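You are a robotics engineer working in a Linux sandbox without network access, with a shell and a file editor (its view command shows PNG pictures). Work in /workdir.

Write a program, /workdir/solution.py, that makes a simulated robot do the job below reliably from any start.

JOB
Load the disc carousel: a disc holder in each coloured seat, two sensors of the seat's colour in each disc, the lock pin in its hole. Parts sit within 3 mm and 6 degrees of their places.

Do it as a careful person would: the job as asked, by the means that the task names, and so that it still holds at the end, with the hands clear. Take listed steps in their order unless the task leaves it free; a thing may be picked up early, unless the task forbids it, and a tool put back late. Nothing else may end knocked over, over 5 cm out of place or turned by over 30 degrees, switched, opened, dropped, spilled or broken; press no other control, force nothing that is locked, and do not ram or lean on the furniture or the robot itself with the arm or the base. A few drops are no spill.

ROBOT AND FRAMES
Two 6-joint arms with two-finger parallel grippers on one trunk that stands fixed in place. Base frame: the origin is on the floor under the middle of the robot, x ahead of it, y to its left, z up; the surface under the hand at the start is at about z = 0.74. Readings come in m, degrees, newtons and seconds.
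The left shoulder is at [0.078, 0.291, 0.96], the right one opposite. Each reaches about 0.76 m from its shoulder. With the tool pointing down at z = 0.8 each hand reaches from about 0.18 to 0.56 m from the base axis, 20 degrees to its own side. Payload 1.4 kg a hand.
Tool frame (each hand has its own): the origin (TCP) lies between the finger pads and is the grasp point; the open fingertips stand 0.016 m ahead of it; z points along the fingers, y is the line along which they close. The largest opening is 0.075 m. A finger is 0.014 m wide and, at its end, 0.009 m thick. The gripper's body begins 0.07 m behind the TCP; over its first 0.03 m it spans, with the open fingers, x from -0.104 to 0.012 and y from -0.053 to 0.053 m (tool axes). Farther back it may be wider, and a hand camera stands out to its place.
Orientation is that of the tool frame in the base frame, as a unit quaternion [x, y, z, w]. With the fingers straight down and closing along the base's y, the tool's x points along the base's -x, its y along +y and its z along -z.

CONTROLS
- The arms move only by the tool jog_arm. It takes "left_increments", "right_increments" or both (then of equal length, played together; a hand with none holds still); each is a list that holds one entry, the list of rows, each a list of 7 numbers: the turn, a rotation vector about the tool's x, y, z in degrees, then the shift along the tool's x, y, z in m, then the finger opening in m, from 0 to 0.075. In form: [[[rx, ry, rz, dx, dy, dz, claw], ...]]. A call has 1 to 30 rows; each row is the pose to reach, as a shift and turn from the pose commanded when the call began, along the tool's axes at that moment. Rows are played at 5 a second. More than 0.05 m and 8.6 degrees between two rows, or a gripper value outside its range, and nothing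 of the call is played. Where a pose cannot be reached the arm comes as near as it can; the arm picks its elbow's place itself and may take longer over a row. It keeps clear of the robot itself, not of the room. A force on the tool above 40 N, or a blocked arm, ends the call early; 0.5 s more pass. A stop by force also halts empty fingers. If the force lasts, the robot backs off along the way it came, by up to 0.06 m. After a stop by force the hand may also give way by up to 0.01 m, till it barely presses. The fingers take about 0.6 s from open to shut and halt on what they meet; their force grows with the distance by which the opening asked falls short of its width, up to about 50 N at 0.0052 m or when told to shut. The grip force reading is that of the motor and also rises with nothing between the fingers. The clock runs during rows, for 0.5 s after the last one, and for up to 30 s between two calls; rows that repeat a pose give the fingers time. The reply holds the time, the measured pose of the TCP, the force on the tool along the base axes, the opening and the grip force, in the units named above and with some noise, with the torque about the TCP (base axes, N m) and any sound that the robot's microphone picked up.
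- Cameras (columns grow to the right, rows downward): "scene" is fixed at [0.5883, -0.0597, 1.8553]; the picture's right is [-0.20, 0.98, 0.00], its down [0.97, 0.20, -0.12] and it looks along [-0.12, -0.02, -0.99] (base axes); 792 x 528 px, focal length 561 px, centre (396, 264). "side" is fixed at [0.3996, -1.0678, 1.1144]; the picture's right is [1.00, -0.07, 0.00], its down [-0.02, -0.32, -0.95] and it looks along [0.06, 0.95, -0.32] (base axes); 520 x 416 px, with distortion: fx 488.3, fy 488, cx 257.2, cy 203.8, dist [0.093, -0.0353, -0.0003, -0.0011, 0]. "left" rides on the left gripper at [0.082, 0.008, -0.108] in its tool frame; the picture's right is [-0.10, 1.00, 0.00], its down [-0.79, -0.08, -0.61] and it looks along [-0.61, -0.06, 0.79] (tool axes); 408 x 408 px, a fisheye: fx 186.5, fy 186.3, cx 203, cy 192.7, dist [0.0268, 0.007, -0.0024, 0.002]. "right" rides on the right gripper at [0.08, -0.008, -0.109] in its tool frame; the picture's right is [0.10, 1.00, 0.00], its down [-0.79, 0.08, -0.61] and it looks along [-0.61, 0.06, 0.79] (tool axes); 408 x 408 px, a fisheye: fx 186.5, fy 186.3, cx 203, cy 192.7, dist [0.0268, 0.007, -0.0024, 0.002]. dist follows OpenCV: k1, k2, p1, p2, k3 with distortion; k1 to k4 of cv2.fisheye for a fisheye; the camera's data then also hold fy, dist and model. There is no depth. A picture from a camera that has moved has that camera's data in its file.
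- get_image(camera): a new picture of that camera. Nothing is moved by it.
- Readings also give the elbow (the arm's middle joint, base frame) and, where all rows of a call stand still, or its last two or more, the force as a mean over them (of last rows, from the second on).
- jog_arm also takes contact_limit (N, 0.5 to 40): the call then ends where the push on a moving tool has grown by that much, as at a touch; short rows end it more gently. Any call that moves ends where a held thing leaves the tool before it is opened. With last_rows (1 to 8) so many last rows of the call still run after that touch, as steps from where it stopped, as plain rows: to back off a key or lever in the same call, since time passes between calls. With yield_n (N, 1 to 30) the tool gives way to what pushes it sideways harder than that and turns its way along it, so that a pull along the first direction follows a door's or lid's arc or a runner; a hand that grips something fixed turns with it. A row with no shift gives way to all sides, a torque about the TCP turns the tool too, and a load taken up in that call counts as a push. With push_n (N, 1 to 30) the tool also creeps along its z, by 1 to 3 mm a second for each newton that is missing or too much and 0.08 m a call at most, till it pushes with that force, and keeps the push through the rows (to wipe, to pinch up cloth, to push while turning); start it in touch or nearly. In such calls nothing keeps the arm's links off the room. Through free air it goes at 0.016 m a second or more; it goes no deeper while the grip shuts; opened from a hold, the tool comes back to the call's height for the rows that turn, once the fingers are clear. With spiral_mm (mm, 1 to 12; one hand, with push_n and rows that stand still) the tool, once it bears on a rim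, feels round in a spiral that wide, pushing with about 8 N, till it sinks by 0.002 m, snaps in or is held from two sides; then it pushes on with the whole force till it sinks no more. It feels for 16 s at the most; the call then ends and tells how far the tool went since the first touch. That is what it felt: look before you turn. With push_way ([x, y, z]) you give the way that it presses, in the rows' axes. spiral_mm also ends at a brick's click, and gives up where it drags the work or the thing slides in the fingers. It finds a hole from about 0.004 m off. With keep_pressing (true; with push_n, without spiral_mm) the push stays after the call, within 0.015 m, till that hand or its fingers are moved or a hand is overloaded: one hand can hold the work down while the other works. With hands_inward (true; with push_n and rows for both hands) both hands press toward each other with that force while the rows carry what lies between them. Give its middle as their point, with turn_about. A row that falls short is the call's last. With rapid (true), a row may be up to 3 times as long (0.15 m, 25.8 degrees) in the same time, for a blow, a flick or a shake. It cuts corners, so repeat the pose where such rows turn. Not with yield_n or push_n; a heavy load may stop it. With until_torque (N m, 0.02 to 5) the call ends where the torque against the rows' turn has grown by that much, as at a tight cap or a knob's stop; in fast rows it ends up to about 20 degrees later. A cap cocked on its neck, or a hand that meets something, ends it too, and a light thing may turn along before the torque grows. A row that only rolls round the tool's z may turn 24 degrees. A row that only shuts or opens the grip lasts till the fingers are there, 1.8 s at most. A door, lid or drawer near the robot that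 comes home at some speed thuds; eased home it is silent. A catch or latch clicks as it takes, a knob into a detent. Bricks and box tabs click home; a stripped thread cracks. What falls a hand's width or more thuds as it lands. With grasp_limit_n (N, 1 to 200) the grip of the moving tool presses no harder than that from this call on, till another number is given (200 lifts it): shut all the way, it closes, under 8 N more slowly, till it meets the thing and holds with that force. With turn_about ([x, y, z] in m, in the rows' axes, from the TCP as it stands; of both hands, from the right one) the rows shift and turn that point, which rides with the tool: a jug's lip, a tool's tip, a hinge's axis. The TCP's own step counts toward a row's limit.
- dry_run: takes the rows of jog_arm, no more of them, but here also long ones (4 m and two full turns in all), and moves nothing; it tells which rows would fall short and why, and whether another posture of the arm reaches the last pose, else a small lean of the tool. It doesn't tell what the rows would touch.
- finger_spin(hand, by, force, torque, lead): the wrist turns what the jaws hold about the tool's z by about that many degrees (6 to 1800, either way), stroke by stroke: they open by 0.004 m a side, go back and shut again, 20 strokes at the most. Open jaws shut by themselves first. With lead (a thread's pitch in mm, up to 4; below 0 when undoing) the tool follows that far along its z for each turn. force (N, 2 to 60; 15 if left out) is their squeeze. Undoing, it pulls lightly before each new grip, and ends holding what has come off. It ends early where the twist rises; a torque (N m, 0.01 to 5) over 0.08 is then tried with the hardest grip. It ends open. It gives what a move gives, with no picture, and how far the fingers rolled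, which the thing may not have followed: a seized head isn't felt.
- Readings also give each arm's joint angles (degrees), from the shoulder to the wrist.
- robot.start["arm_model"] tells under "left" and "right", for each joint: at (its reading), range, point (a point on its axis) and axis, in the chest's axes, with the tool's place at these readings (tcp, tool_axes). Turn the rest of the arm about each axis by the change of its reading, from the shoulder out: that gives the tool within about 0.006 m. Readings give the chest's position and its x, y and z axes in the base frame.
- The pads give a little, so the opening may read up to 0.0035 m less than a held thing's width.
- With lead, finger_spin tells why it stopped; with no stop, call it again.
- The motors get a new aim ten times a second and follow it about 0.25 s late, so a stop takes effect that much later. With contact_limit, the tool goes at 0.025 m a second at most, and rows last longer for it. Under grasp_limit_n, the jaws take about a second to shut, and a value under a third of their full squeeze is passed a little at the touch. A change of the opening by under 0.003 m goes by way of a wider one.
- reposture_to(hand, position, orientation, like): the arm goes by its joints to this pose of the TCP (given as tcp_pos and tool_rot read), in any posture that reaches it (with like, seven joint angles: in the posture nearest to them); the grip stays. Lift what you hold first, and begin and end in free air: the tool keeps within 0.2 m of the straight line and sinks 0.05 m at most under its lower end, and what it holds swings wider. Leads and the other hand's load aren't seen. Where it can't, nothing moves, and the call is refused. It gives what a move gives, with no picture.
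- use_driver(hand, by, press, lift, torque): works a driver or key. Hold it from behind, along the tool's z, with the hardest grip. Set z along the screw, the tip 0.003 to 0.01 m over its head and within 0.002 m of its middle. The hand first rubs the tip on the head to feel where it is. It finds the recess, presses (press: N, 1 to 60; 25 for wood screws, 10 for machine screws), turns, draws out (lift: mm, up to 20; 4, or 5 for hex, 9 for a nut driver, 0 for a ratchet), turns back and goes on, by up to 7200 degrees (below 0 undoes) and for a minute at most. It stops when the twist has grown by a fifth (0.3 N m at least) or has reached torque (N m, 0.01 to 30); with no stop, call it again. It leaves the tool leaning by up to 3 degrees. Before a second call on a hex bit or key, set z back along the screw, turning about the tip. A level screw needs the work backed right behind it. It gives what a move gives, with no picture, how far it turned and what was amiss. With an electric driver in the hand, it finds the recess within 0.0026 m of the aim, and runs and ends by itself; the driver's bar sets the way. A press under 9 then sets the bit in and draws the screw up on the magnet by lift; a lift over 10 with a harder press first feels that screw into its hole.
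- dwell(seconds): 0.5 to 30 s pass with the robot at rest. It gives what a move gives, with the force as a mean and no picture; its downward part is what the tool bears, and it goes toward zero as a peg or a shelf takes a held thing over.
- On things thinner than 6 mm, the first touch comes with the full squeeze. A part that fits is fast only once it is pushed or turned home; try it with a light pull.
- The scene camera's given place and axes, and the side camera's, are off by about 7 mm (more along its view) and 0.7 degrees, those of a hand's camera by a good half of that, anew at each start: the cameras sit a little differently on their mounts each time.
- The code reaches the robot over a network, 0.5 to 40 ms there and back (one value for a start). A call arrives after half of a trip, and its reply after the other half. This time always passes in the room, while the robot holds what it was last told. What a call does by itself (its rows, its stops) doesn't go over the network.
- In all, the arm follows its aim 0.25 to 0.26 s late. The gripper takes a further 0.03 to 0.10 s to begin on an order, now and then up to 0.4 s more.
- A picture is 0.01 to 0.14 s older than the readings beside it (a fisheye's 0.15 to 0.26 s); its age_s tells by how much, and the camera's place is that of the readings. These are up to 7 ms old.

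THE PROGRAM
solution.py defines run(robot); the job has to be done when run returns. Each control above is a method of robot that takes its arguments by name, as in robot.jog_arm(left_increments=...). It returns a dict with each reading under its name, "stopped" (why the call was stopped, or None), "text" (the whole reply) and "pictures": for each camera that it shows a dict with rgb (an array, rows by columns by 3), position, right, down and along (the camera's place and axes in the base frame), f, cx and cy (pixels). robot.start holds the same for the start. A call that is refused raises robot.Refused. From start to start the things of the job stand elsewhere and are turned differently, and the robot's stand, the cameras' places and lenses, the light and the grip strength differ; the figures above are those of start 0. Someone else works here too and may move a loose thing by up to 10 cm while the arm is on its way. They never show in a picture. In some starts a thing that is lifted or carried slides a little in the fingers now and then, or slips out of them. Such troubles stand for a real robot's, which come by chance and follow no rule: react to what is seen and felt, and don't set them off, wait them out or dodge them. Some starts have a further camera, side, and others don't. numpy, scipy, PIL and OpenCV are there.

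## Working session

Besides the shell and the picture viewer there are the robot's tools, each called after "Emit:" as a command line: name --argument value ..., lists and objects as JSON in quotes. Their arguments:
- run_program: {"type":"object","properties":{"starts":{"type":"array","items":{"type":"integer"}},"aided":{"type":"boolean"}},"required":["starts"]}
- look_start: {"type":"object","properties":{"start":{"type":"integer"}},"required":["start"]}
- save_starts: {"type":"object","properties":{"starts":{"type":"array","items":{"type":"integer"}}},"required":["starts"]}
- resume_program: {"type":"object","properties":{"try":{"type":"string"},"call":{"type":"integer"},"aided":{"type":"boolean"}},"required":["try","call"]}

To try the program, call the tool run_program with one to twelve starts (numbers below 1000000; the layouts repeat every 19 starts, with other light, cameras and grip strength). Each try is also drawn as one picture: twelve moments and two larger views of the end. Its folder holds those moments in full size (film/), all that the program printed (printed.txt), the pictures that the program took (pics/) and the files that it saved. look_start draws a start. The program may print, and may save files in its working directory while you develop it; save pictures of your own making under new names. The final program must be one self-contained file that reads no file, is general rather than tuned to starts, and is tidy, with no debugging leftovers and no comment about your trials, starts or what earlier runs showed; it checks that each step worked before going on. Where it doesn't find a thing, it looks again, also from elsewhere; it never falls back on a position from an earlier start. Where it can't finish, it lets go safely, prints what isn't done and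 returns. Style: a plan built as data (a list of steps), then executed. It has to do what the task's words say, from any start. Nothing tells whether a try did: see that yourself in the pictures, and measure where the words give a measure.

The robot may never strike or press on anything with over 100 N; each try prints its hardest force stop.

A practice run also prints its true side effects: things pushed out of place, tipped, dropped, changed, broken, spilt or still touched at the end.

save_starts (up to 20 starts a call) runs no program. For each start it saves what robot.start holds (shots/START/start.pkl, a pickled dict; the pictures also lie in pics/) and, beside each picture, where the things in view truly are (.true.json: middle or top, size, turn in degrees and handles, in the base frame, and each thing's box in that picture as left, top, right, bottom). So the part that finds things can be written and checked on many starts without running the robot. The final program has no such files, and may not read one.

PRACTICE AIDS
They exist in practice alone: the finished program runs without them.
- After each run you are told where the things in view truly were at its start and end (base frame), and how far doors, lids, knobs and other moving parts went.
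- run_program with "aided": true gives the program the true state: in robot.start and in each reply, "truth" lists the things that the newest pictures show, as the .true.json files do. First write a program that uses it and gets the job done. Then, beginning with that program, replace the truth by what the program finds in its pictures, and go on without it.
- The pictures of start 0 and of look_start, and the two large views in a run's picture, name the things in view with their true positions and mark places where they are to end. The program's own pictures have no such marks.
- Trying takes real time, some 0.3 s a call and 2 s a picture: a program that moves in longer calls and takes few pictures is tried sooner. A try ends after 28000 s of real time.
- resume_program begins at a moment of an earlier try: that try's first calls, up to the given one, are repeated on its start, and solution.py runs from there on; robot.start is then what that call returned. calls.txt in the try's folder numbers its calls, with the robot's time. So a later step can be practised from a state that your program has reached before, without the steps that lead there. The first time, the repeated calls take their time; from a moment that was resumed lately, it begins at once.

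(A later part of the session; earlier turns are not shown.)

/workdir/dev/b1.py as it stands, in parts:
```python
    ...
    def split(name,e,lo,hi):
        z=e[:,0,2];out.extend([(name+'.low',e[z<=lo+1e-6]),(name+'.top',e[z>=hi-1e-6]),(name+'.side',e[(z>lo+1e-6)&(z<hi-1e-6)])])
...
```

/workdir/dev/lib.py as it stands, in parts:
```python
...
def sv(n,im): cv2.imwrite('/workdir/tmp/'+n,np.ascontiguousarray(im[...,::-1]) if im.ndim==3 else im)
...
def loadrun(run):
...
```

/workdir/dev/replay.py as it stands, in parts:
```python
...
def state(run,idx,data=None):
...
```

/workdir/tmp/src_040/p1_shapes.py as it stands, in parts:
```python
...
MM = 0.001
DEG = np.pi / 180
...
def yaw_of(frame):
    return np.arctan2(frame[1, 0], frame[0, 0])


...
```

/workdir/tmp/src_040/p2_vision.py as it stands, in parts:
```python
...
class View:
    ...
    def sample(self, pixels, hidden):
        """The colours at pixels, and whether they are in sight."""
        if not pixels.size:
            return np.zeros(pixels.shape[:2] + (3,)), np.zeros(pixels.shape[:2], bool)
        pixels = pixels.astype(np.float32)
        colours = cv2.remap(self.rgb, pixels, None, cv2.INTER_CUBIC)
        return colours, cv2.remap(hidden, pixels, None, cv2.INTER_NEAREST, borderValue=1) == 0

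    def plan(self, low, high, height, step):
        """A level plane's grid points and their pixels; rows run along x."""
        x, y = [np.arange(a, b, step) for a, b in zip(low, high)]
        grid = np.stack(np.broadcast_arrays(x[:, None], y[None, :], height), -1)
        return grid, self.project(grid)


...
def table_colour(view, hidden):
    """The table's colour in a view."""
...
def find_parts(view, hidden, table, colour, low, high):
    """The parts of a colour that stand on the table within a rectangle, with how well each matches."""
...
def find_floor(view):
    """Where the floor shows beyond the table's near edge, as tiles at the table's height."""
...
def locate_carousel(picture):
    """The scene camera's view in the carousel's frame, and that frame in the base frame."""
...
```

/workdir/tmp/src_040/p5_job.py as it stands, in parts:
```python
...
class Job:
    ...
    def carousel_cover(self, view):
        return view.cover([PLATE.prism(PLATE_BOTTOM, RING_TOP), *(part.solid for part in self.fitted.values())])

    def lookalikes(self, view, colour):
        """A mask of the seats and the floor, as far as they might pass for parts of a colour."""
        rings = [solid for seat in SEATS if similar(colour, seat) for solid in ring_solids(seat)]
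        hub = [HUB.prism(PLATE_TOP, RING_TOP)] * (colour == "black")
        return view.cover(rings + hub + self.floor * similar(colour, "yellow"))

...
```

```bash
cd /workdir; cat src/p5_job.py
```

```text
# ---------------------------------------------------------------- the job

@dataclass(eq=False)
class Step:
    """Fits one part: at a frame on the carousel, or on the part of an earlier step, so deep."""
    name: str
    colour: str
    holder: str
    frame: np.ndarray
    depth: float


DISC_STEPS = [Step(f"disc holder in the {seat} seat", "black", None, frame, SEAT_DEPTH)
              for seat, frame in SEATS.items()]
SENSOR_STEPS = [Step(f"{seat} sensor in the {slot} slot", seat, f"disc holder in the {seat} seat", frame, SLOT_DEPTH)
                for seat in ("green", "blue", "purple", "red", "yellow") for slot, frame in SLOTS.items()]
PIN_STEP = Step("lock pin in its hole", "orange", None, LOCK, LOCK_DEPTH)
STEPS = [*DISC_STEPS, *SENSOR_STEPS, PIN_STEP]

# The plan: a method of Job and its arguments. A stage ends with an inspection of the carousel.
PLAN = [("survey",), ("make_room",), ("stage", DISC_STEPS), ("stage", DISC_STEPS + SENSOR_STEPS), ("stage", STEPS)]

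# Places to look from: x, y towards the arm's own side, z; turn to that side, tilt; opening.
SURVEY = [((-0.10, 0.08, 0.21), 0, 0, 75), ((-0.09, -0.04, 0.17), 65, 5, 75), ((0.0, 0.0, 0.17), 0, 30, 45),
          ((0.0, 0.10, 0.17), -70, 5, 15), ((0.10, 0.22, 0.17), -85, 15, 75), ((-0.08, 0.36, 0.21), 0, 0, 75)]
TABLE_AREA = np.array([(-0.26, -0.62), (0.32, 0.62)])
PLATE_AREA = np.array([(-0.16, -0.16), (0.16, 0.16)])
TOUR = box_points((-120, -480, 0), (140, 480, 0), (2, 5, 1))

# Leeways of a pose: aside, in height, in angle.
ROUGH, CLOSE, FINE = (1.5 * MM, 2.5 * MM, 1.2 * DEG), (MM, 1.5 * MM, 1.2 * DEG), (0.5 * MM, 1.5 * MM, 1.2 * DEG)
POISE, SHAKE = 3.5 * MM, 3 * MM
# At the most: tries at a hole, carries for a step, rounds of a stage, tours of the table.
TRIES, LEGS, ROUNDS, TOURS = 8, 12, 2, 2


def nominal(step):
    """The part of a step, at its place on the carousel."""
    holder = [nominal(other).frame for other in STEPS if other.name == step.holder]
    return Part(step.colour, holder[0] @ step.frame if holder else step.frame)


def resting_spread(view, part, aside, up, yaw):
    """The spread of a resting part, less what only its seeming size could tell."""
    sizes = np.array([aside, aside, up])
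    blind = unit((part.head - view.frame[:3, 3]) / sizes)
    spread = np.diag([*sizes, 0, 0, 0 if part.kind is PIN_KIND and part.upright else yaw])
    spread[:3, :3] -= np.outer(sizes * blind, blind)
    return np.kron(np.eye(2), part.frame[:3, :3].T) @ spread


def held_spread(held, eye):
    """The spread of a part between the fingers. Only a disc is large enough to show its distance."""
    spread = np.zeros((6, 6))
    if held.kind is DISC_KIND:
        spread = np.diag([2 * MM, MM, 2 * MM, 0.3 * DEG, 2 * DEG, 2 * DEG])
    else:
        spread[:3, 0] = 2 * MM * unit(np.cross(Y, held.head - eye))
    return np.kron(np.eye(2), held.frame[:3, :3].T) @ spread


def rise(view, disc):
    """How much higher than thought a disc on the carousel is, by its size in a close view."""
    _, fit = fit_part([(view, view.hidden)], disc.colour, disc.frame, [2 * MM] * 3 + [0, 0, DEG], (4, 3, 2, 1.5), True)
    return fit.steps[2]


def squared(frame, grasp, kind):
    """A part's frame in the tool's once the fingers have shut on it: centred and square between them."""
    pad = pose(position=PAD)
    offset = steps_of(inverse(pad) @ frame @ grasp.frame @ pad)
    return pad @ nudge(offset * (1, 0, 1, 0, 1, kind is DISC_KIND)) @ inverse(grasp.frame @ pad)


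def swung(frame, width):
    """The frame of a sensor that was taken askew: unless held by its corners, it has swung flat or end on."""
    frames = frame @ pose(turn(Z, np.arange(-90, 90) * DEG))
    return frames[np.abs(frames[:, 1, int(width > 15 * MM)]).argmax()] if width < 24.3 * MM else frame


class Search:
    """Where a held part has to seem to be when it truly is at its hole, after the tries that missed."""

    def __init__(self, doubt):
        draws = np.random.default_rng(0).standard_t(4, (3000, 4))
        self.places = 0.45 * MM * draws[:, :3] + draws[:, 3:] * doubt
        self.odds = np.ones(len(draws))

    def chances(self, aims):
        """The chance that a try at each aim goes in, for each of the places."""
        apart = np.linalg.norm((self.places - aims[..., None, :])[..., :2], axis=-1)
        return 0.9 / (1 + (apart / (1.1 * MM)) ** 6)

    def aim(self):
        best = self.places[(self.chances(self.places[:600]) @ self.odds).argmax()]
        return np.average(self.places, 0, self.chances(best) * self.odds)

    def missed(self, aim):
        """A try came to rest on the rim at this place."""
        level = np.exp(-((aim[2] + 0.3 * MM - self.places[:, 2]) / MM) ** 2)
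        self.odds = self.odds * (1 - self.chances(aim)) * (0.03 + level)


class Job:
    def __init__(self, robot):
        self.robot, self.loose, self.fitted = robot, [], {}
        self.tours, self.carries = TOURS, Counter()
        self.arms = [Arm(robot, side) for side in ("left", "right")]
        self.planner = self.scene_frame = self.floor = None

    @property
    def parts(self):
        return self.loose + list(self.fitted.values())

    def others(self, part):
        return [other for other in self.parts if other is not part]

    def missing(self):
        known = Counter(part.colour for part in self.parts)
        return [colour for colour, sort in SORTS.items() if known[colour] < sort.count]

    def place_of(self, step):
        return self.fitted[step.holder].frame @ step.frame if step.holder else step.frame

    def park(self, but=None):
        for arm in self.arms:
            if arm is not but:
                arm.park()

    def attempt(self, action, *arguments):
        """Do something that may go wrong; tells whether it worked."""
        try:
            action(*arguments)
        except (Trouble, self.robot.Refused, ValueError, cv2.error) as trouble:
            print(trouble)
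            return False
        return True

    # ---- looking

    def scene_picture(self):
        self.park()
        return self.robot.get_image(camera="scene")["pictures"]["scene"]

    def scene_view(self):
        view = View(self.scene_picture(), self.scene_frame)
        view.hidden |= view.cover([solid for arm in self.arms for solid in arm.solids()])
        return view

    def look(self, arm):
        return arm.look(self.fitted.values())

    def looks_at(self, place, beyond=0.0):
        """Views of a place from above, from three sides. From beyond it, the fingers hide less of its surroundings."""
        arm = min(self.arms, key=lambda arm: np.linalg.norm((arm.shoulder - place)[:2]))
        ahead = unit((place - arm.shoulder) * (1, 1, 0))
        self.park(but=arm)
        for side in (0, 1, -1):
            for back in (0, 0.04, 0.08, 0.12):
                position = place * (1, 1, 0) + (beyond - back) * ahead + 0.07 * side * np.cross(ahead, Z) + 0.165 * Z
                tool = arm.station(position, 45 * DEG * side)
                if self.planner.clearance(arm, tool, WIDEST, self.parts) > 5 * MM:
                    arm.travel(tool)
                    yield self.look(arm)
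                    break

    def calibrate(self, arm):
        """Calibrate an arm afresh, on the seats and on its own fingers, and note the parts that it sees meanwhile."""
        arm.model, arm.trim = Calibration(arm.chain, arm.model.mount, arm.model.carousel), np.eye(4)
        views, widths = [], []
        for (x, y, z), turned, tilt, opening in SURVEY:
            arm.opening = opening * MM
            arm.travel(arm.station(np.array([x, y * arm.outward, z]), turned * arm.outward * DEG, tilt * DEG))
            views.append(self.look(arm))
            widths.append(arm.width)
        if sum(view.located for view in views) < 4:
            raise Trouble(f"the {arm.side} camera doesn't show the seats")
        arm.find_fingers(views, widths)
        arm.park()
        for view in views:
            self.take_stock(view, view.frame[:2, 3], 0.25)

    def survey(self):
        """Find the carousel, calibrate both arms on it, and find the parts."""
        view, carousel = next(filter(None, (locate_carousel(self.scene_picture()) for _ in range(3))), (None, None))
        if view is None:
            raise Trouble("the carousel isn't in sight")
        for arm in self.arms:
            arm.model.carousel = carousel
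        self.scene_frame = view.frame
        scene = self.scene_view()
        self.planner, self.floor = Planner(self.arms, find_card(scene)), find_floor(scene)
        self.take_stock(scene, (0, 0), 1.0)
        for arm in self.arms:
            if not any(self.attempt(self.calibrate, arm) for _ in range(3)):
                raise Trouble(f"the {arm.side} arm can't be calibrated")

    def carousel_cover(self, view):
        return view.cover([PLATE.prism(PLATE_BOTTOM, RING_TOP), *(part.solid for part in self.fitted.values())])

    def lookalikes(self, view, colour):
        """A mask of the seats and the floor, as far as they might pass for parts of a colour."""
        rings = [solid for seat in SEATS if similar(colour, seat) for solid in ring_solids(seat)]
        hub = [HUB.prism(PLATE_TOP, RING_TOP)] * (colour == "black")
        return view.cover(rings + hub + self.floor * similar(colour, "yellow"))

    def take_stock(self, view, centre, half):
        """Bring the standing parts up to date with what a view shows of a square of the table."""
        low, high = np.clip([np.subtract(centre, half), np.add(centre, half)], *TABLE_AREA)
        fallen = [part for part in self.loose if not (part.upright and part.on_table)]
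        hidden = view.hidden | self.carousel_cover(view) | view.cover([part.solid for part in fallen])
        table = table_colour(view, hidden)
        self.loose = [part for part in self.loose
                      if np.abs(part.frame[:2, 3] - centre).max() > half or not vanished(view, hidden, table, part)]
        found = [part for colour in SORTS
                 for part in find_parts(view, hidden | self.lookalikes(view, colour), table, colour, low, high)]
        for new in sorted(found, key=lambda part: -part.match):
            if new.match < 0.55:
                break
            old = min(filter(new.may_be, self.loose), key=new.distance, default=None)
            if old is None:
                self.loose.append(new)
            elif old not in fallen and old.view is not view and new.merit > 0.8 * old.merit:
                old.frame = nearest_twin(new.kind, new.frame, old.frame)
                old.colour, old.error, old.match, old.view = new.colour, new.error, new.match, view

    def filled(self, view, place):
        """Whether a view shows a disc's dark top over a seat; an empty seat has much the same outline."""
        hidden = view.hidden | view.cover([part.solid for part in self.parts if part.kind is not DISC_KIND])
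        top = moved(place, DISC.prism(DISC_HEIGHT, DISC_HEIGHT) * (0.8, 0.8, 1))
        colours, seen = view.sample(view.project(top)[None], hidden)
        dark = likeness(colours, table_colour(view, view.hidden | self.carousel_cover(view)), "black")
        return dark[seen].sum() > 0.6 * seen.sum()

    def recognise(self, views, step):
        """Enter the part of a step as fitted if some views together show it in its place."""
        place, small = self.place_of(step), [part.solid for part in self.parts if part.kind is not DISC_KIND]
        if step in DISC_STEPS and not any(self.filled(view, place) for view in views):
            return False
        sights = [(view, view.hidden | view.cover(small)) for view in views]
        frame, fit = fit_part(sights, step.colour, place, [2 * MM] * 3 + [3 * DEG] * 3, (5, 3, 2, 1.5), True)
        turned = fit.steps[3:5] if step is PIN_STEP else fit.steps[3:]
        if fit.share > 0.6 and np.linalg.norm(fit.steps[:3]) < 2.2 * MM and np.linalg.norm(turned) < 4 * DEG:
            self.fitted[step.name] = Part(step.colour, levelled(frame, place))
        return step.name in self.fitted

    def strays(self, views, place, half, colour):
        """What views of a square show of unknown parts of a colour, low on the table or high on the plate."""
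        known = [part.solid for part in self.parts if colour == "black" or part.kind is not DISC_KIND]
        obstacles = STATION + [part.obstacle for part in self.parts]
        for heights, area in (((3 * MM, PLATE_TOP), TABLE_AREA), ((PLATE_TOP, 0.1), PLATE_AREA)):
            (low, high), sights = np.clip([place[:2] - half, place[:2] + half], *area), []
            if len(views) < 2 or (high - low).min() < 0.02:
                continue
            for view in views:
                carousel = self.carousel_cover(view)
                hidden = view.hidden | view.cover(known) | self.lookalikes(view, colour)
                hidden |= carousel * (area is TABLE_AREA)
                sights.append((view, hidden, table_colour(view, view.hidden | carousel)))
            for head in find_blobs(sights, colour, low, high, heights):
                if card_gaps(self.planner.card, head[None] * (1, 1, 0)) > 0:
                    yield examine_stray(sights, colour, head, obstacles)

    def hunt(self, place, colours, step=None):
        """Look for parts of some colours round a place, unless a step is done after all; look twice where in doubt."""
        def best(*arguments):
            return max(self.strays(*arguments), key=lambda part: part.match, default=Part(colour, np.eye(4)))

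        views = list(self.looks_at(place, 0.04))
        if step and views and self.recognise(views, step):
            return
        for colour in colours:
            part = best(views, place, 0.2, colour)
            if 0.2 < part.match < 0.8:
                part = best(views + list(self.looks_at(part.head)), part.head, 0.04, colour)
            if part.match > 0.38:
                self.loose.append(part)

    def seek(self):
        """Look for missing parts with the scene camera, and then all over the table."""
        if self.missing():
            self.take_stock(self.scene_view(), (0, 0), 1.0)
        if self.missing() and self.tours:
            for place in sorted(TOUR, key=np.linalg.norm):
                self.attempt(self.hunt, place, self.missing())
                if not self.missing():
                    return
            self.tours -= 1

    def refit(self, view, part, spread, hidden, seated=False, reaches=(5, 3, 2, 1.5)):
        """Fit a part's frame anew to a view."""
        frame, fit = fit_part([(view, hidden)], part.colour, part.frame, spread, reaches, seated)
        if fit.matched >= 8:
            part.frame = frame
        return fit

    def confirm(self, view, part, aside, yaw, extra=(), least=0):
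        """Fit a resting part to a view, past whatever stands before it; tells whether the view agrees."""
        eye = view.frame[:3, 3]
        nearer = [other for other in self.others(part) if other.head[2] > part.head[2] - 15 * MM
                  and np.linalg.norm(other.head - eye) < np.linalg.norm(part.head - eye)]
< truncated lines 302-307 >
...n_plate)
        return fit.matched >= max(0.45 * fit.seen - 6, least)

    def sits(self, view, part, place):
        """Whether a view shows a part in its place on the carousel."""
        seen = self.confirm(view, part, 2 * MM, 3 * DEG, least=8)
        seen = seen and (part.kind is not DISC_KIND or self.filled(view, place))
        offset = steps_of(inverse(place) @ nearest_twin(part.kind, part.frame, place))
        leeway = {DISC_KIND: 3.5 * DEG, SENSOR_KIND: 5 * DEG, PIN_KIND: np.inf}[part.kind]
        return seen and np.linalg.norm(offset[:3]) < 2.8 * MM and abs(offset[5]) < leeway

    def shows(self, view, step):
        """Whether a view shows the part of a step in its place."""
        part = self.fitted[step.name]
        frame, sits = part.frame, self.sits(view, part, self.place_of(step))
        part.frame = frame
        return sits

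    def inspect(self):
        """Strike off the fitted parts that no view shows in their places any more."""
        doubted = [step for step in STEPS if step.name in self.fitted]
        for step in doubted:
            for view in self.looks_at(nominal(step).head) if step in doubted else ():
                doubted = [other for other in doubted if not self.shows(view, other)]
                if step not in doubted:
                    break
        for step in STEPS:
            if step in doubted or step.holder not in (None, *self.fitted):
                self.fitted.pop(step.name, None)
        if doubted:
            raise Trouble("no longer in place: " + "; ".join(step.name for step in doubted))

    def sight(self, arm, holder=None):
        """Look, and fit the held part and the disc that it goes into; tells whether the part was found."""
        view = self.look(arm)
        if not arm.holding:
            raise Trouble("the part has slipped out of the fingers")
        part, slid = [Part(arm.held.colour, arm.tool @ arm.held.frame) for _ in range(2)]
        hidden = view.hidden if part.kind is DISC_KIND else view.border
        spread = held_spread(arm.held, arm.mount[:3, 3])
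        fit = self.refit(view, part, spread, hidden)
        if fit.share < 0.7:
            wider = self.refit(view, slid, 2 * spread, hidden, reaches=(14, 10, 7, 5, 3, 2, 1.5))
            if wider.share > max(fit.share + 0.15, 0.55):
                part, fit = slid, wider
        arm.held.frame = inverse(arm.tool) @ part.frame
        if holder and not self.confirm(view, holder, 0.4 * MM, DEG, [part]):
            raise Trouble("the disc holder isn't in its seat")
        return fit.share > (0.35 if part.kind is DISC_KIND else 0.15)

    # ---- handling

    def opening(self, arm, tool, width, others):
        """The opening that leaves as much room outside the fingers as inside."""
        spares = np.array([5, 7, 10, 13, 16]) * MM
        gaps = [self.planner.clearance(arm, tool, width + spare, others) for spare in spares]
        return min(width + spares[np.minimum(spares / 2, gaps).argmax()], WIDEST)

    def verify(self, view, part):
        """Fit a loose part to a view, or strike it off."""
        if not (part in self.loose and self.confirm(view, part, 2.5 * MM, 4 * DEG)):
            self.loose = [other for other in self.loose if other is not part]
            raise Trouble("the part isn't where it was")

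    def approach(self, arm, part, grasp):
        """Bring the fingers just over a part, after a look at it and at what stands near it."""
        def cost():
            return self.planner.costs(arm, part.frame[None], [grasp], self.others(part)).item()

        colour, planned = part.colour, cost()
        arm.opening = self.opening(arm, part.frame @ grasp.frame, grasp.width, self.others(part)) * bool(grasp.width)
        arm.travel(arm.within_reach(backed(part.frame @ grasp.frame, HOVER + 15 * MM), 20 * MM))
        view = self.look(arm)
        self.take_stock(view, part.frame[:2, 3], 0.14)
        self.verify(view, part)
        if part.colour != colour or cost() > 1.3 * planned + 2:
            raise Trouble("the part stands otherwise than planned")
        above = max(part.top - moved(part.frame @ grasp.frame, PAD[None])[0, 2], 0) + 13 * MM
        arm.line(arm.within_reach(backed(part.frame @ grasp.frame, above)))
        self.verify(self.look(arm), part)
        arm.settle(arm.within_reach(backed(part.frame @ grasp.frame, above)), ROUGH)

    def take(self, leg):
        """Shut the fingers on a part."""
        arm, part, grasp = leg.arm, leg.part, skewed(leg.grasp, leg.skew)
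        self.approach(arm, part, grasp)
        arm.line(part.frame @ grasp.frame, 5 * MM)
        arm.settle(part.frame @ grasp.frame, CLOSE)
        self.verify(self.look(arm), part)
        if arm.miss(part.frame @ grasp.frame)[2] > 5 * MM:
            raise Trouble("the hand doesn't get down to the part")
        held = inverse(arm.tool) @ part.frame
        arm.grip(0)
        self.loose.remove(part)
        if not (leg.grasp.width - 5 * MM if grasp.square else 4 * MM) < arm.width < leg.grasp.width + 2.5 * MM:
            arm.grip(grasp.width + SPARE)
            raise Trouble("the fingers missed the part")
        arm.held = Part(part.colour, squared(held, leg.grasp, part.kind))
        if part.kind is SENSOR_KIND and not grasp.square:
            arm.held.frame = swung(arm.held.frame, arm.width)

    def drag(self, leg):
        """Draw a part along with the shut fingertips pressed on it; it is left to be looked for anew."""
        arm, part, shift = leg.arm, leg.part, (leg.goal - leg.part.frame)[:3, 3]
        self.approach(arm, part, leg.grasp)
        self.loose.remove(part)
        self.planner.failures.append((arm, arm.bound_for))
        pressed = lifted(part.frame @ leg.grasp.frame, -10 * MM)
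        arm.line(pressed, 4 * MM)
        shifts = np.linspace(0, shift, round(np.linalg.norm(shift) / (5 * MM)))
        arm.follow(arm.reach(pose(position=shifts) @ pressed)[0])
        arm.line(arm.within_reach(lifted(arm.tool, HOVER)))

    def lift(self, arm):
        """Raise a held part. Near the carousel it is first drawn away from the overhanging plate."""
        start, corners = arm.tool, moved(arm.tool, arm.held.solid)
        away, gap = unit(corners.mean(0) * (1, 1, 0)), PLATE.gap(corners).min()
        for room in (12 * MM, 22 * MM):
            foot, height = start, HOVER
            if gap < room and corners[:, 2].min() < PLATE_BOTTOM / 2:
                foot, height = pose(position=5 * MM * Z + (room - gap) * away) @ start, HOVER + 15 * MM
                arm.line(foot, 4 * MM)
            top = arm.within_reach(lifted(foot, height))
            arm.line(top)
            if arm.miss(top)[2] > -19 * MM:
                return
        raise Trouble("the part is caught")

    def push(self, arm, height):
        """Press a held part down for as long as it sinks, and shake it where it stops short of its height zero."""
        shake = 0.0
        for _ in range(8):
            before = height()
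            arm.press(np.clip(before + 4 * MM, 2 * MM, 9 * MM), shake)
            stuck = before - height() < 1.5 * MM
            if height() < MM or stuck and shake:
                return
            shake = SHAKE if stuck else 0.0

    def insert(self, arm, goal, depth, holder):
        """Bring a held part home in a place of some depth; the goal is in the holder's frame, if any."""
        def tool(height, aim=np.zeros(3)):
            return pose(position=aim + height * Z) @ (holder.frame @ goal if holder else goal) @ inverse(held.frame)

        def offset():
            return arm.miss(tool(0), held.frame[:3, 3])

        def sight():
            if not self.sight(arm, holder):
                raise Trouble("the part has turned in the fingers")

        held = arm.held
        arm.travel(arm.within_reach(tool(depth + 22 * MM), 10 * MM))
        sight()
        arm.line(tool(depth + 6 * MM), 5 * MM)
        sight()
        ray = arm.tool[:3, :3] @ unit(held.head - arm.mount[:3, 3])
        search = Search(ray * (0.5 if held.kind is DISC_KIND else 1.5) * MM)
        for _ in range(TRIES):
            foot, aim = held.frame[:3, 3], search.aim()
            arm.settle(tool(depth, aim), FINE if depth > SEAT_DEPTH else CLOSE, foot, POISE)
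            arm.dip((offset() - aim)[2] - depth + 3.5 * MM, foot)
            touched = offset() - depth * Z
            self.push(arm, lambda: offset()[2])
            self.sight(arm, holder)
            height = offset()[2]
            tips = moved(inverse(held.frame), finger_points(FINGER_ROOM, arm.width))[..., 2].min()
            home = min(depth - 3.5 * MM + np.clip(depth - tips, 0, 1.5 * MM), max(4.5 * MM, depth / 3))
            if height < home + max(aim[2], 0):
                return
            if height > depth - 5 * MM:
                search.missed(np.r_[touched[:2], height - depth])
            arm.line(lifted(arm.tool, max(depth + aim[2] - height, 0) + POISE), 4 * MM)
        raise Trouble("the part doesn't go in")

    def release(self, arm, width, place):
        """Let go of a part that rests in a place, and draw back."""
        part = Part(arm.held.colour, levelled(arm.tool @ arm.held.frame, place))
        arm.grip(self.opening(arm, arm.tool, width, self.parts))
        arm.held = None
        arm.line(arm.within_reach(lifted(arm.tool, HOVER)))
        return part

    def set_down(self, leg, place):
        """Set a held part on the table. One that lies there is left to be looked for anew."""
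        def tool(height):
            return lifted(place, height) @ inverse(arm.held.frame)

        arm = leg.arm
        place = levelled(place @ leg.grasp.frame @ arm.held.frame, place)
        arm.travel(arm.within_reach(tool(25 * MM), 10 * MM))
        self.sight(arm)
        arm.line(tool(8 * MM), 5 * MM)
        self.sight(arm)
        arm.settle(tool(5 * MM), ROUGH, arm.held.frame[:3, 3])
        arm.line(tool(-3.5 * MM), 4 * MM)
        self.sight(arm)
        part = self.release(arm, leg.grasp.width, place)
        if part.upright and self.confirm(self.look(arm), part, 2 * MM, 3 * DEG):
            self.loose.append(part)

    def carry(self, leg, step):
        """Carry a part one leg on."""
        arm = leg.arm
        self.park(but=arm)
        if not leg.grasp.width:
            return self.drag(leg)
        self.take(leg)
        self.lift(arm)
        if not leg.last:
            return self.set_down(leg, leg.goal)
        holder = self.fitted.get(step.holder)
        self.insert(arm, inverse(holder.frame) @ leg.goal if holder else leg.goal, step.depth, holder)
        part = self.release(arm, leg.grasp.width, leg.goal)
        view = self.look(arm)
        if not self.sits(view, part, self.place_of(step)) or part.kind is DISC_KIND and rise(view, part) > 1.7 * MM:
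            raise Trouble("the part doesn't sit in its place")
        self.fitted[step.name] = part

    def let_go(self, arm):
        """Lower a held part on whatever is under it, and open the fingers."""
        tools = lifted(arm.tool, -np.arange(0, 0.3, 2 * MM)[:, None])
        corners = moved(tools, arm.held.solid)
        gaps = np.min([*self.planner.gaps(arm, tools, arm.width, arm.width, self.parts), corners[..., 2].min(1),
                       least_gaps(corners, STATION + [part.obstacle for part in self.parts])], 0)
        self.attempt(arm.line, tools[np.argmax(gaps < 2 * MM)], 4 * MM)
        arm.grip(arm.width + 2 * SPARE)

    def transfer(self, leg, step=None):
        """Carry a part. If that goes wrong, empty the hand safely and find out where the part is."""
        arm, count = leg.arm, len(self.parts)
        if not self.attempt(self.carry, leg, step) and (arm.holding or not arm.held):
            self.planner.failures.append((arm, arm.bound_for))
        for place in self.planner.parkings(leg, self.parts) if arm.holding else ():
            if arm.holding:
                self.attempt(self.set_down, leg, place)
        if arm.holding:
            self.attempt(self.let_go, arm)
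        arm.held = None
        if len(self.parts) < count:
            self.attempt(self.hunt, arm.tool[:3, 3], [leg.part.colour], step if leg.last else None)
        self.attempt(self.seek)

    # ---- the plan's actions

    def make_room(self):
        """Move parts away that the loaded carousel would shut in."""
        self.attempt(self.seek)
        loaded = [nominal(step) for step in DISC_STEPS + SENSOR_STEPS]
        for part in [part for part in self.loose if part.kind is not DISC_KIND]:
            now, then = [self.planner.takes(part, self.others(part) + more)[1].min() for more in ([], loaded)]
            if then > now + 3 and part in self.loose:
                goal = next(nominal(step).frame for step in STEPS if step.colour == part.colour)
                legs = [leg for leg in self.planner.legs(part, goal, self.parts, -99, loaded) if not leg.last]
                if legs:
                    self.transfer(min(legs, key=lambda leg: leg.cost))

    def fit(self, step):
        """Fit one part, in as many legs as it takes; a part that fell on something goes first."""
        while step.name not in self.fitted and step.holder in (None, *self.fitted) and self.carries[step.name] < LEGS:
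            self.carries[step.name] += 1
            parts = [part for part in self.loose if part.colour == step.colour]
            detour = DETOUR * self.carries[step.name]
            legs = [leg for part in parts for leg in self.planner.legs(part, self.place_of(step), self.parts, detour)]
            if min([leg.cost for leg in legs], default=np.inf) > DRAG_COST + detour + 2:
                legs += [leg for part in parts if part.on_table for leg in self.planner.drags(part, self.parts, detour)]
            if not legs:
                return
            self.transfer(min(legs, key=lambda leg: (leg.part.on_table, leg.cost)), step)

    def stage(self, steps):
        """Go through some steps until an inspection finds them all done; parts left over get a closer look."""
        for _ in range(ROUNDS):
            self.tours = max(self.tours, 1)
            for step in steps:
                self.fit(step)
            if self.attempt(self.inspect) and all(step.name in self.fitted for step in steps):
                return
            wanted = [step.colour for step in steps if step.name not in self.fitted]
            for part in [part for part in self.loose if part.colour in wanted]:
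                self.loose.remove(part)
                self.attempt(self.hunt, part.head, [part.colour])
            self.attempt(self.seek)


def run(robot):
    job = Job(robot)
    for action, *arguments in PLAN:
        if not job.attempt(getattr(job, action), *arguments):
            break
    for arm in job.arms:
        job.attempt(arm.park)
    undone = [step.name for step in STEPS if step.name not in job.fitted]
    print("Not done: " + "; ".join(undone) if undone else "The carousel is loaded and locked.")
```

```bash
cd /workdir; cat dev/v4.py; cat dev/tr3.py; cat dev/replay.py; OMP_NUM_THREADS=1 python3 dev/v4.py 040_92 -158 -264 29 52 56 87 91 95
```

```text
from lib import *
# v4.py RUN x y z(mm) idx...
V=loadrun(sys.argv[1])[2];P=np.array(list(map(float,sys.argv[2:5])))*MM;ims=[]
for i in map(int,sys.argv[5:]):
    v=V[i];im=crop(v,2,204,centre=(204,204))[1];u=v.project(P[None])[0]*2
    cv2.circle(im,tuple(int(x) for x in u),22,(255,0,255),1);cv2.putText(im,str(i),(3,20),0,0.7,(255,255,0),2);ims.append(cv2.resize(im,None,fx=.7,fy=.7,interpolation=cv2.INTER_AREA))
ims+=[ims[0]*0]*(-len(ims)%3)
sv('a.png',np.vstack([np.hstack(ims[i:i+3]) for i in range(0,len(ims),3)]))
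from replay import *
job,LOG,NOTES,V=state('039_73',605);arm=job.arms[1]
for i in (56,605,608,613):
    v=V[i];tool=v.frame@inverse(v.note['mount']);v.located=True
    v.hidden=v.border|cv2.dilate(v.cover(hand_solids(tool,v.note['width'])),np.ones((3,3)))
    b,c,m=map(v.cover,moved(arm.base,TRUNK_TILES));v.hidden|=b|c;v.hidden|=dark_within(v,m)
    p=[p for p in job.loose if p.colour=='yellow'][0]
    job.take_stock(v,p.frame[:2,3],0.14);print(i,[(q.colour,(q.frame[:2,3]*1000).round(1),round(yaw_of(q.frame)/DEG),round(q.match,2)) for q in job.loose])
    print('  ',job.confirm(v,p,2.5*MM,4*DEG),(p.frame[:3,3]*1000).round(1),round(yaw_of(p.frame)/DEG))
from lib import *
import types
def state(run,idx,data=None):
    LOG,NOTES,V=data or loadrun(run);C=[d for k,i,s,d in NOTES if k=='take'][0]['carousel']
    robot=types.SimpleNamespace(start=LOG[0][2],Refused=KeyError);job=Job(robot)
    for a in job.arms:
        a.model.carousel=C;v=V[max(i for i in V if i<=idx and V[i].side==a.side)]
        a.model.state=v.note['state'];a.mount=v.note['mount'];a.joints=v.note['q']
    p=[dict(l[2]['pictures']['scene']) for l in LOG[1:] if l[0]=='get_image' and l[1]['camera']=='scene'][0]
    p['rgb']=cv2.imdecode(p['rgb'],1)
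    view,_=locate_carousel(p);job.scene_frame=view.frame;job.planner=Planner(job.arms,find_card(view));job.floor=find_floor(view)
    d=[d for k,i,s,d in NOTES if k in('take','hunt') and i<=idx+1][-1]
    job.loose=[Part(c,f) for c,f in d['parts']];job.fitted={k:Part(*x) for k,x in d['fitted'].items()}
    return job,LOG,NOTES,V
```

View /workdir/tmp/a.png

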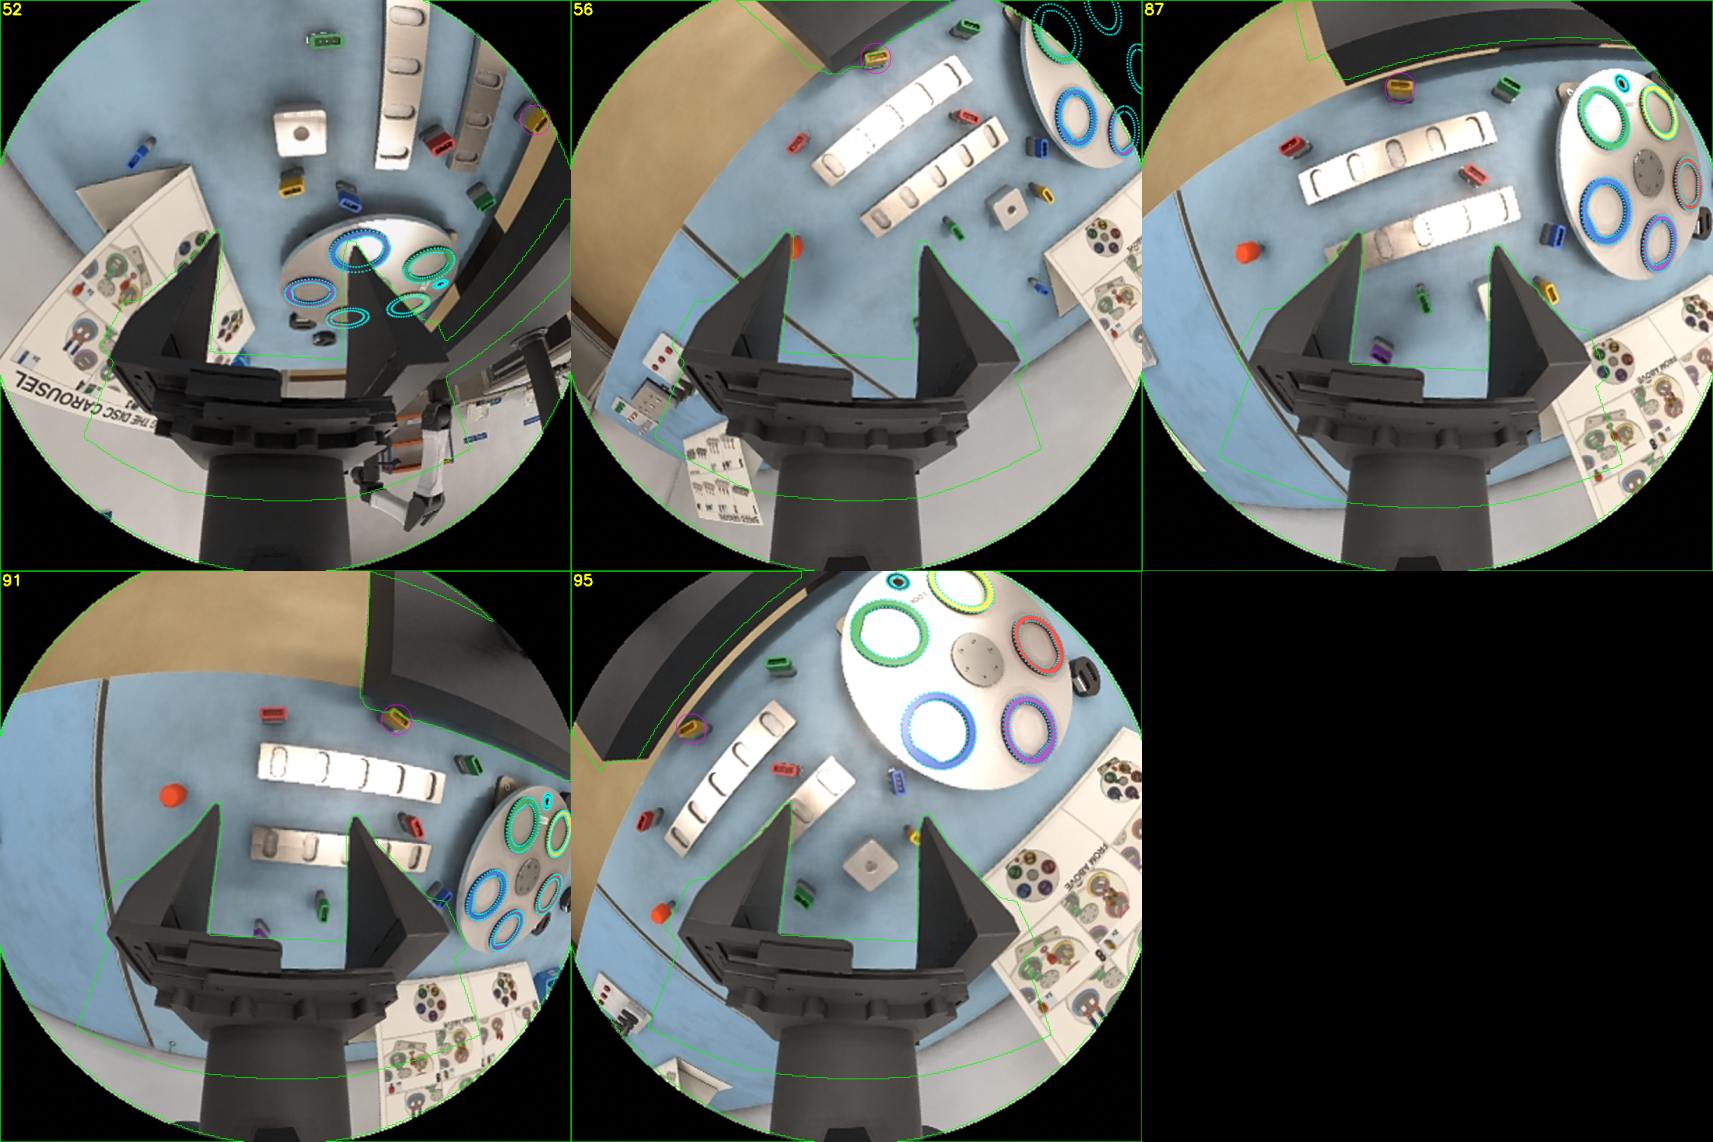

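```bash
cd /workdir; cat > dev/fl.py <<'E'
from replay import *
run=sys.argv[1];P=np.array(list(map(float,sys.argv[2:5])))*MM
job,LOG,NOTES,V=state(run,int(sys.argv[5]));ims=[]
print('edge',job.floor[0][:,0].max())
for i in map(int,sys.argv[5:]):
    v=V[i];m=job.lookalikes(v,'yellow');h=v.hidden
    im=np.clip(v.rgb,0,255).astype(np.uint8).copy()
    im=cv2.resize(im,None,fx=2,fy=2,interpolation=cv2.INTER_CUBIC)
    for mask,col in((m,(255,0,0)),(h,(0,255,0))):
        cs,_=cv2.findContours(cv2.resize(mask,None,fx=2,fy=2,interpolation=cv2.INTER_NEAREST),cv2.RETR_LIST,cv2.CHAIN_APPROX_NONE);cv2.drawContours(im,cs,-1,col,1)
    ims.append(im[:400])
    t=table_colour(v,h|job.carousel_cover(v))
    for name,mm in(('masked',h|m),('unmasked',h)):
        print(i,name,[((p.frame[:2,3]*1000).round(),round(p.match,2)) for p in find_parts(v,mm,t,'yellow',P[:2]-.1,P[:2]+.1)])
ims+=[ims[0]*0]*(-len(ims)%2)
sv('a.png',np.vstack([np.hstack(ims[i:i+2]) for i in range(0,len(ims),2)]))
E
OMP_NUM_THREADS=1 python3 dev/fl.py 040_92 -158 -264 29 95 56 87 91; cat dev/lib.py
```

```text
edge -0.1579999999999998
95 masked []
95 unmasked [(array([-188., -347.]), np.float64(0.25)), (array([-160., -264.]), np.float64(0.46)), (array([-176., -276.]), np.float64(0.2)), (array([-185., -329.]), np.float64(0.22))]
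56 masked []
56 unmasked [(array([-159., -263.]), np.float64(0.85)), (array([-202., -338.]), np.float64(0.0)), (array([-197., -358.]), np.float64(0.05))]
87 masked []
87 unmasked [(array([-160., -264.]), np.float64(0.54)), (array([-192., -331.]), np.float64(0.13)), (array([-187., -356.]), np.float64(0.13))]
91 masked []
91 unmasked [(array([-159., -264.]), np.float64(0.9)), (array([-196., -321.]), np.float64(0.09)), (array([-196., -358.]), np.float64(0.0))]
import glob,pickle,json,time,sys
for f in sorted(glob.glob('/workdir/src/p[0-9]*.py')): exec(compile(open(f).read(),f,'exec'))
np.set_printoptions(precision=4,suppress=True,linewidth=200)
def sv(n,im): cv2.imwrite('/workdir/tmp/'+n,np.ascontiguousarray(im[...,::-1]) if im.ndim==3 else im)
def truth(s):
    names={}
    for c in ('scene','side','left','right'):
        for t in json.load(open(f'/workdir/shots/{s}/pics/000_{c}.true.json'))['things']: names[(t['name'],tuple(t['centre']))]=t
    return [tpart(t) for t in names.values()]
def tpart(t):
    n=t['name'];col='black' if 'disc' in n else 'orange' if 'pin' in n else n.split('-')[0]
    F=standing(*t['centre'][:2],t['centre'][2]-t['size'][2]/2,t['yaw']*DEG)
    return Part(col,F)
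def big(view,s=3): return cv2.resize(view.lens['rgb'],None,fx=s,fy=s,interpolation=cv2.INTER_CUBIC)
def dots(im,uv,s=3,col=(255,0,255)):
    for u in (uv+.5)*s-.5:
        if np.abs(u).max()<5000: cv2.circle(im,(int(round(u[0]*16)),int(round(u[1]*16))),12,col,-1,cv2.LINE_AA,4)
    return im
def drawpart(im,view,p,s=3,col=(255,0,255),seated=False):
    e=part_edges(p.colour,(inverse(p.frame)@view.frame)[:3,3],seated)
    return dots(im,view.project(moved(p.frame,e[:,0])),s,col)
def loadrun(run):
    if not run.startswith('runs'): run=glob.glob('/workdir/runs/'+run.replace('_','_start'))[0]
    LOG,NOTES=pickle.load(open(run+'/log.pkl','rb'))
    V={}
    for f in glob.glob(run+'/pics*.pkl'):
        for i,b in pickle.load(open(f,'rb')).items(): LOG[i][2]['pictures'][LOG[i][1]['camera']]['rgb']=b
    for k,i,sd,d in NOTES:
        if k=='look':
            pic=dict(LOG[i-1][2]['pictures'][sd]);pic['rgb']=cv2.imdecode(pic['rgb'],1)
            v=View(pic,d['frame']);v.hidden=np.unpackbits(d['hidden']).reshape(v.hidden.shape);v.note=d;v.side=sd;v.refits=[];v.truth=LOG[i-1][2].get('truth');V[i-1]=v
        if k=='refit' and i-1 in V: V[i-1].refits.append((sd,d))
    return LOG,NOTES,V
def crop(v,s=4,half=60,rings=True,centre=None):
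    im=big(v,s);raw=im.copy()
    if rings: dots(im,v.project(seat_edges(v.frame[:3,3])[:,0]),s,(0,255,255))
    for col,d in v.refits: drawpart(im,v,Part(col,d['frame']),s)
    for c in cv2.findContours(cv2.resize(v.hidden,None,fx=s,fy=s,interpolation=cv2.INTER_NEAREST),cv2.RETR_LIST,cv2.CHAIN_APPROX_NONE)[0]: cv2.polylines(im,[c],True,(0,255,0),1)
    c=v.pixels(moved(inverse(v.note['mount']),np.array([[0,0,0.025]])))[0] if centre is None else np.array(centre)
    x,y=(np.clip(c,half,408-half)*s).astype(int)
    return [a[y-half*s:y+half*s,x-half*s:x+half*s] for a in (raw,im)]
```

View /workdir/tmp/a.png

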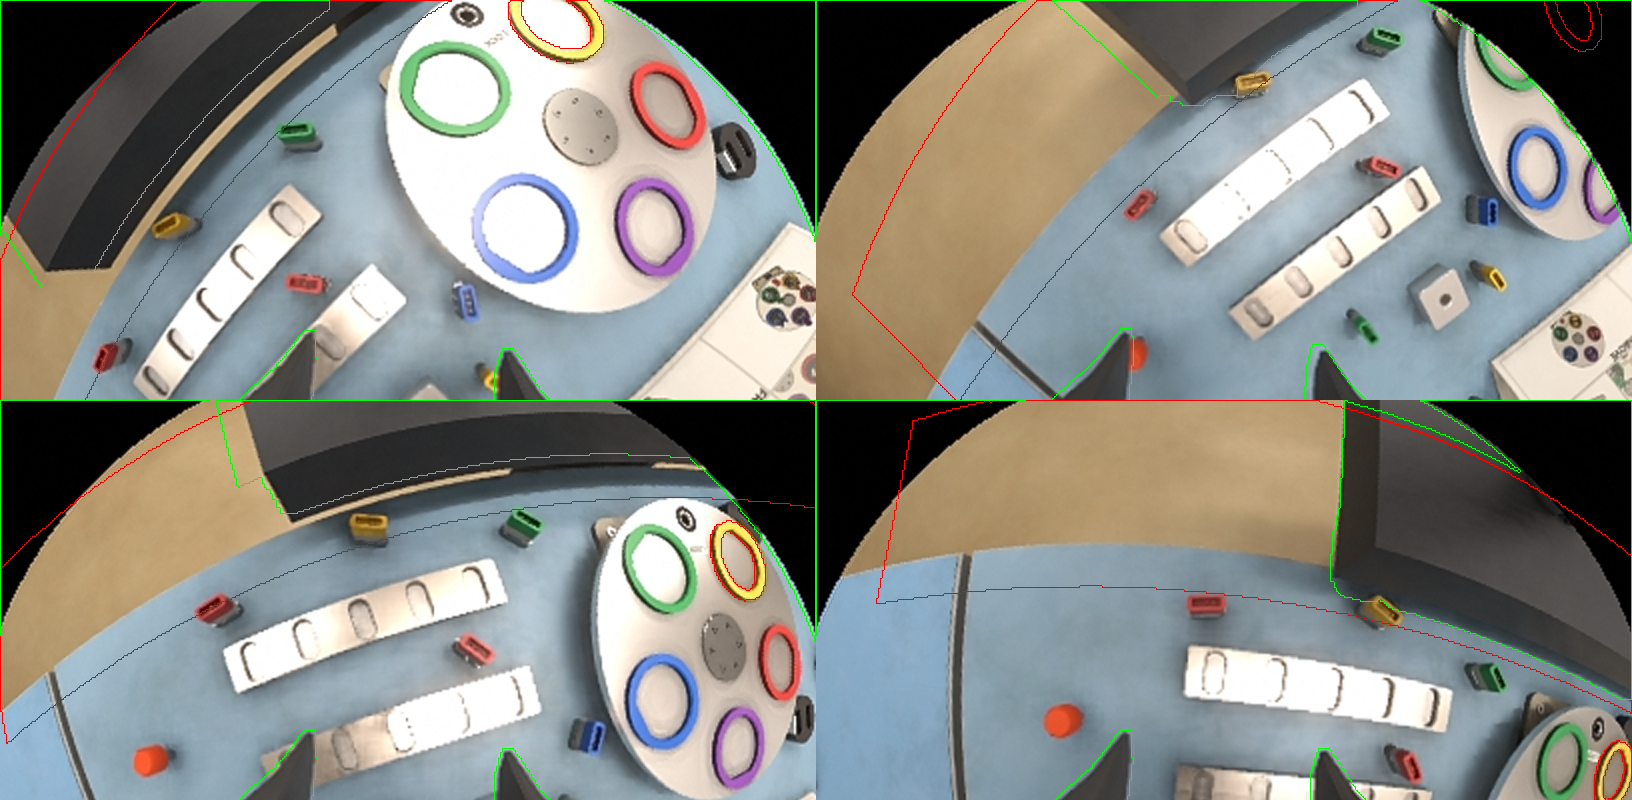

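```bash
cd /workdir; cat > dev/fl2.py <<'E'
from lib import *
ims=[];seen_l=set()
for run in sorted(glob.glob('/workdir/runs/0[34]*_start*'),reverse=True):
    s=int(run.split('start')[1])
    if s%19 in seen_l: continue
    try: LOG,NOTES,V=loadrun('runs/'+run.split('/')[-1])
    except Exception as e: continue
    ps=[dict(l[2]['pictures']['scene']) for l in LOG[1:] if l[0]=='get_image' and l[1]['camera']=='scene']
    if not ps: continue
    seen_l.add(s%19)
    p=ps[0];p['rgb']=cv2.imdecode(p['rgb'],1)
    pickle.dump(p,open(f'/workdir/tmp/scene_{s%19}.pkl','wb'))
    view,C=locate_carousel(p)
    e=find_floor(view)[0][:,0].max()
    grid,px=view.plan((-0.3,-0.65),(-0.08,0.65),0,2*MM);col,sn=view.sample(px,view.hidden)
    im=np.clip(col,0,255).astype(np.uint8).copy();r=int((e+0.3)/0.002);im[r,::3]=(255,0,0)
    cv2.putText(im,f'{s} L{s%19} {e*1000:.0f}',(3,15),0,0.5,(255,255,255),1);ims.append(im)
    print(s,s%19,round(e*1000),(C[:2,3]*1000).round(),round(yaw_of(C)/DEG,1))
ims+=[ims[0]*0]*(-len(ims)%2)
sv('a.png',np.vstack([np.hstack(ims[i:i+2]) for i in range(0,len(ims),2)]))
E
OMP_NUM_THREADS=1 python3 dev/fl2.py
```

```text
92 16 -158 [ 335. -116.] 0.1
91 15 -188 [ 375. -140.] 0.1
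90 14 -186 [428. -20.] -0.2
86 10 -190 [377. -69.] 0.0
84 8 -188 [386. -62.] -0.7
83 7 -190 [ 376. -160.] -0.7
81 5 -192 [ 417. -142.] 0.0
80 4 -190 [ 376. -180.] -0.2
79 3 -188 [372. -69.] 0.1
78 2 -188 [424. -28.] -0.5
77 1 -186 [387. -23.] -0.1
76 0 -188 [ 473. -103.] 0.3
75 18 -188 [ 377. -112.] -0.4
74 17 -188 [ 363. -120.] -0.4
70 13 -186 [441. -69.] 0.4
69 12 -188 [498. -45.] 0.1
68 11 -190 [443.  33.] -0.5
66 9 -188 [491.  -7.] 0.1
63 6 -186 [380. -81.] -0.8
```

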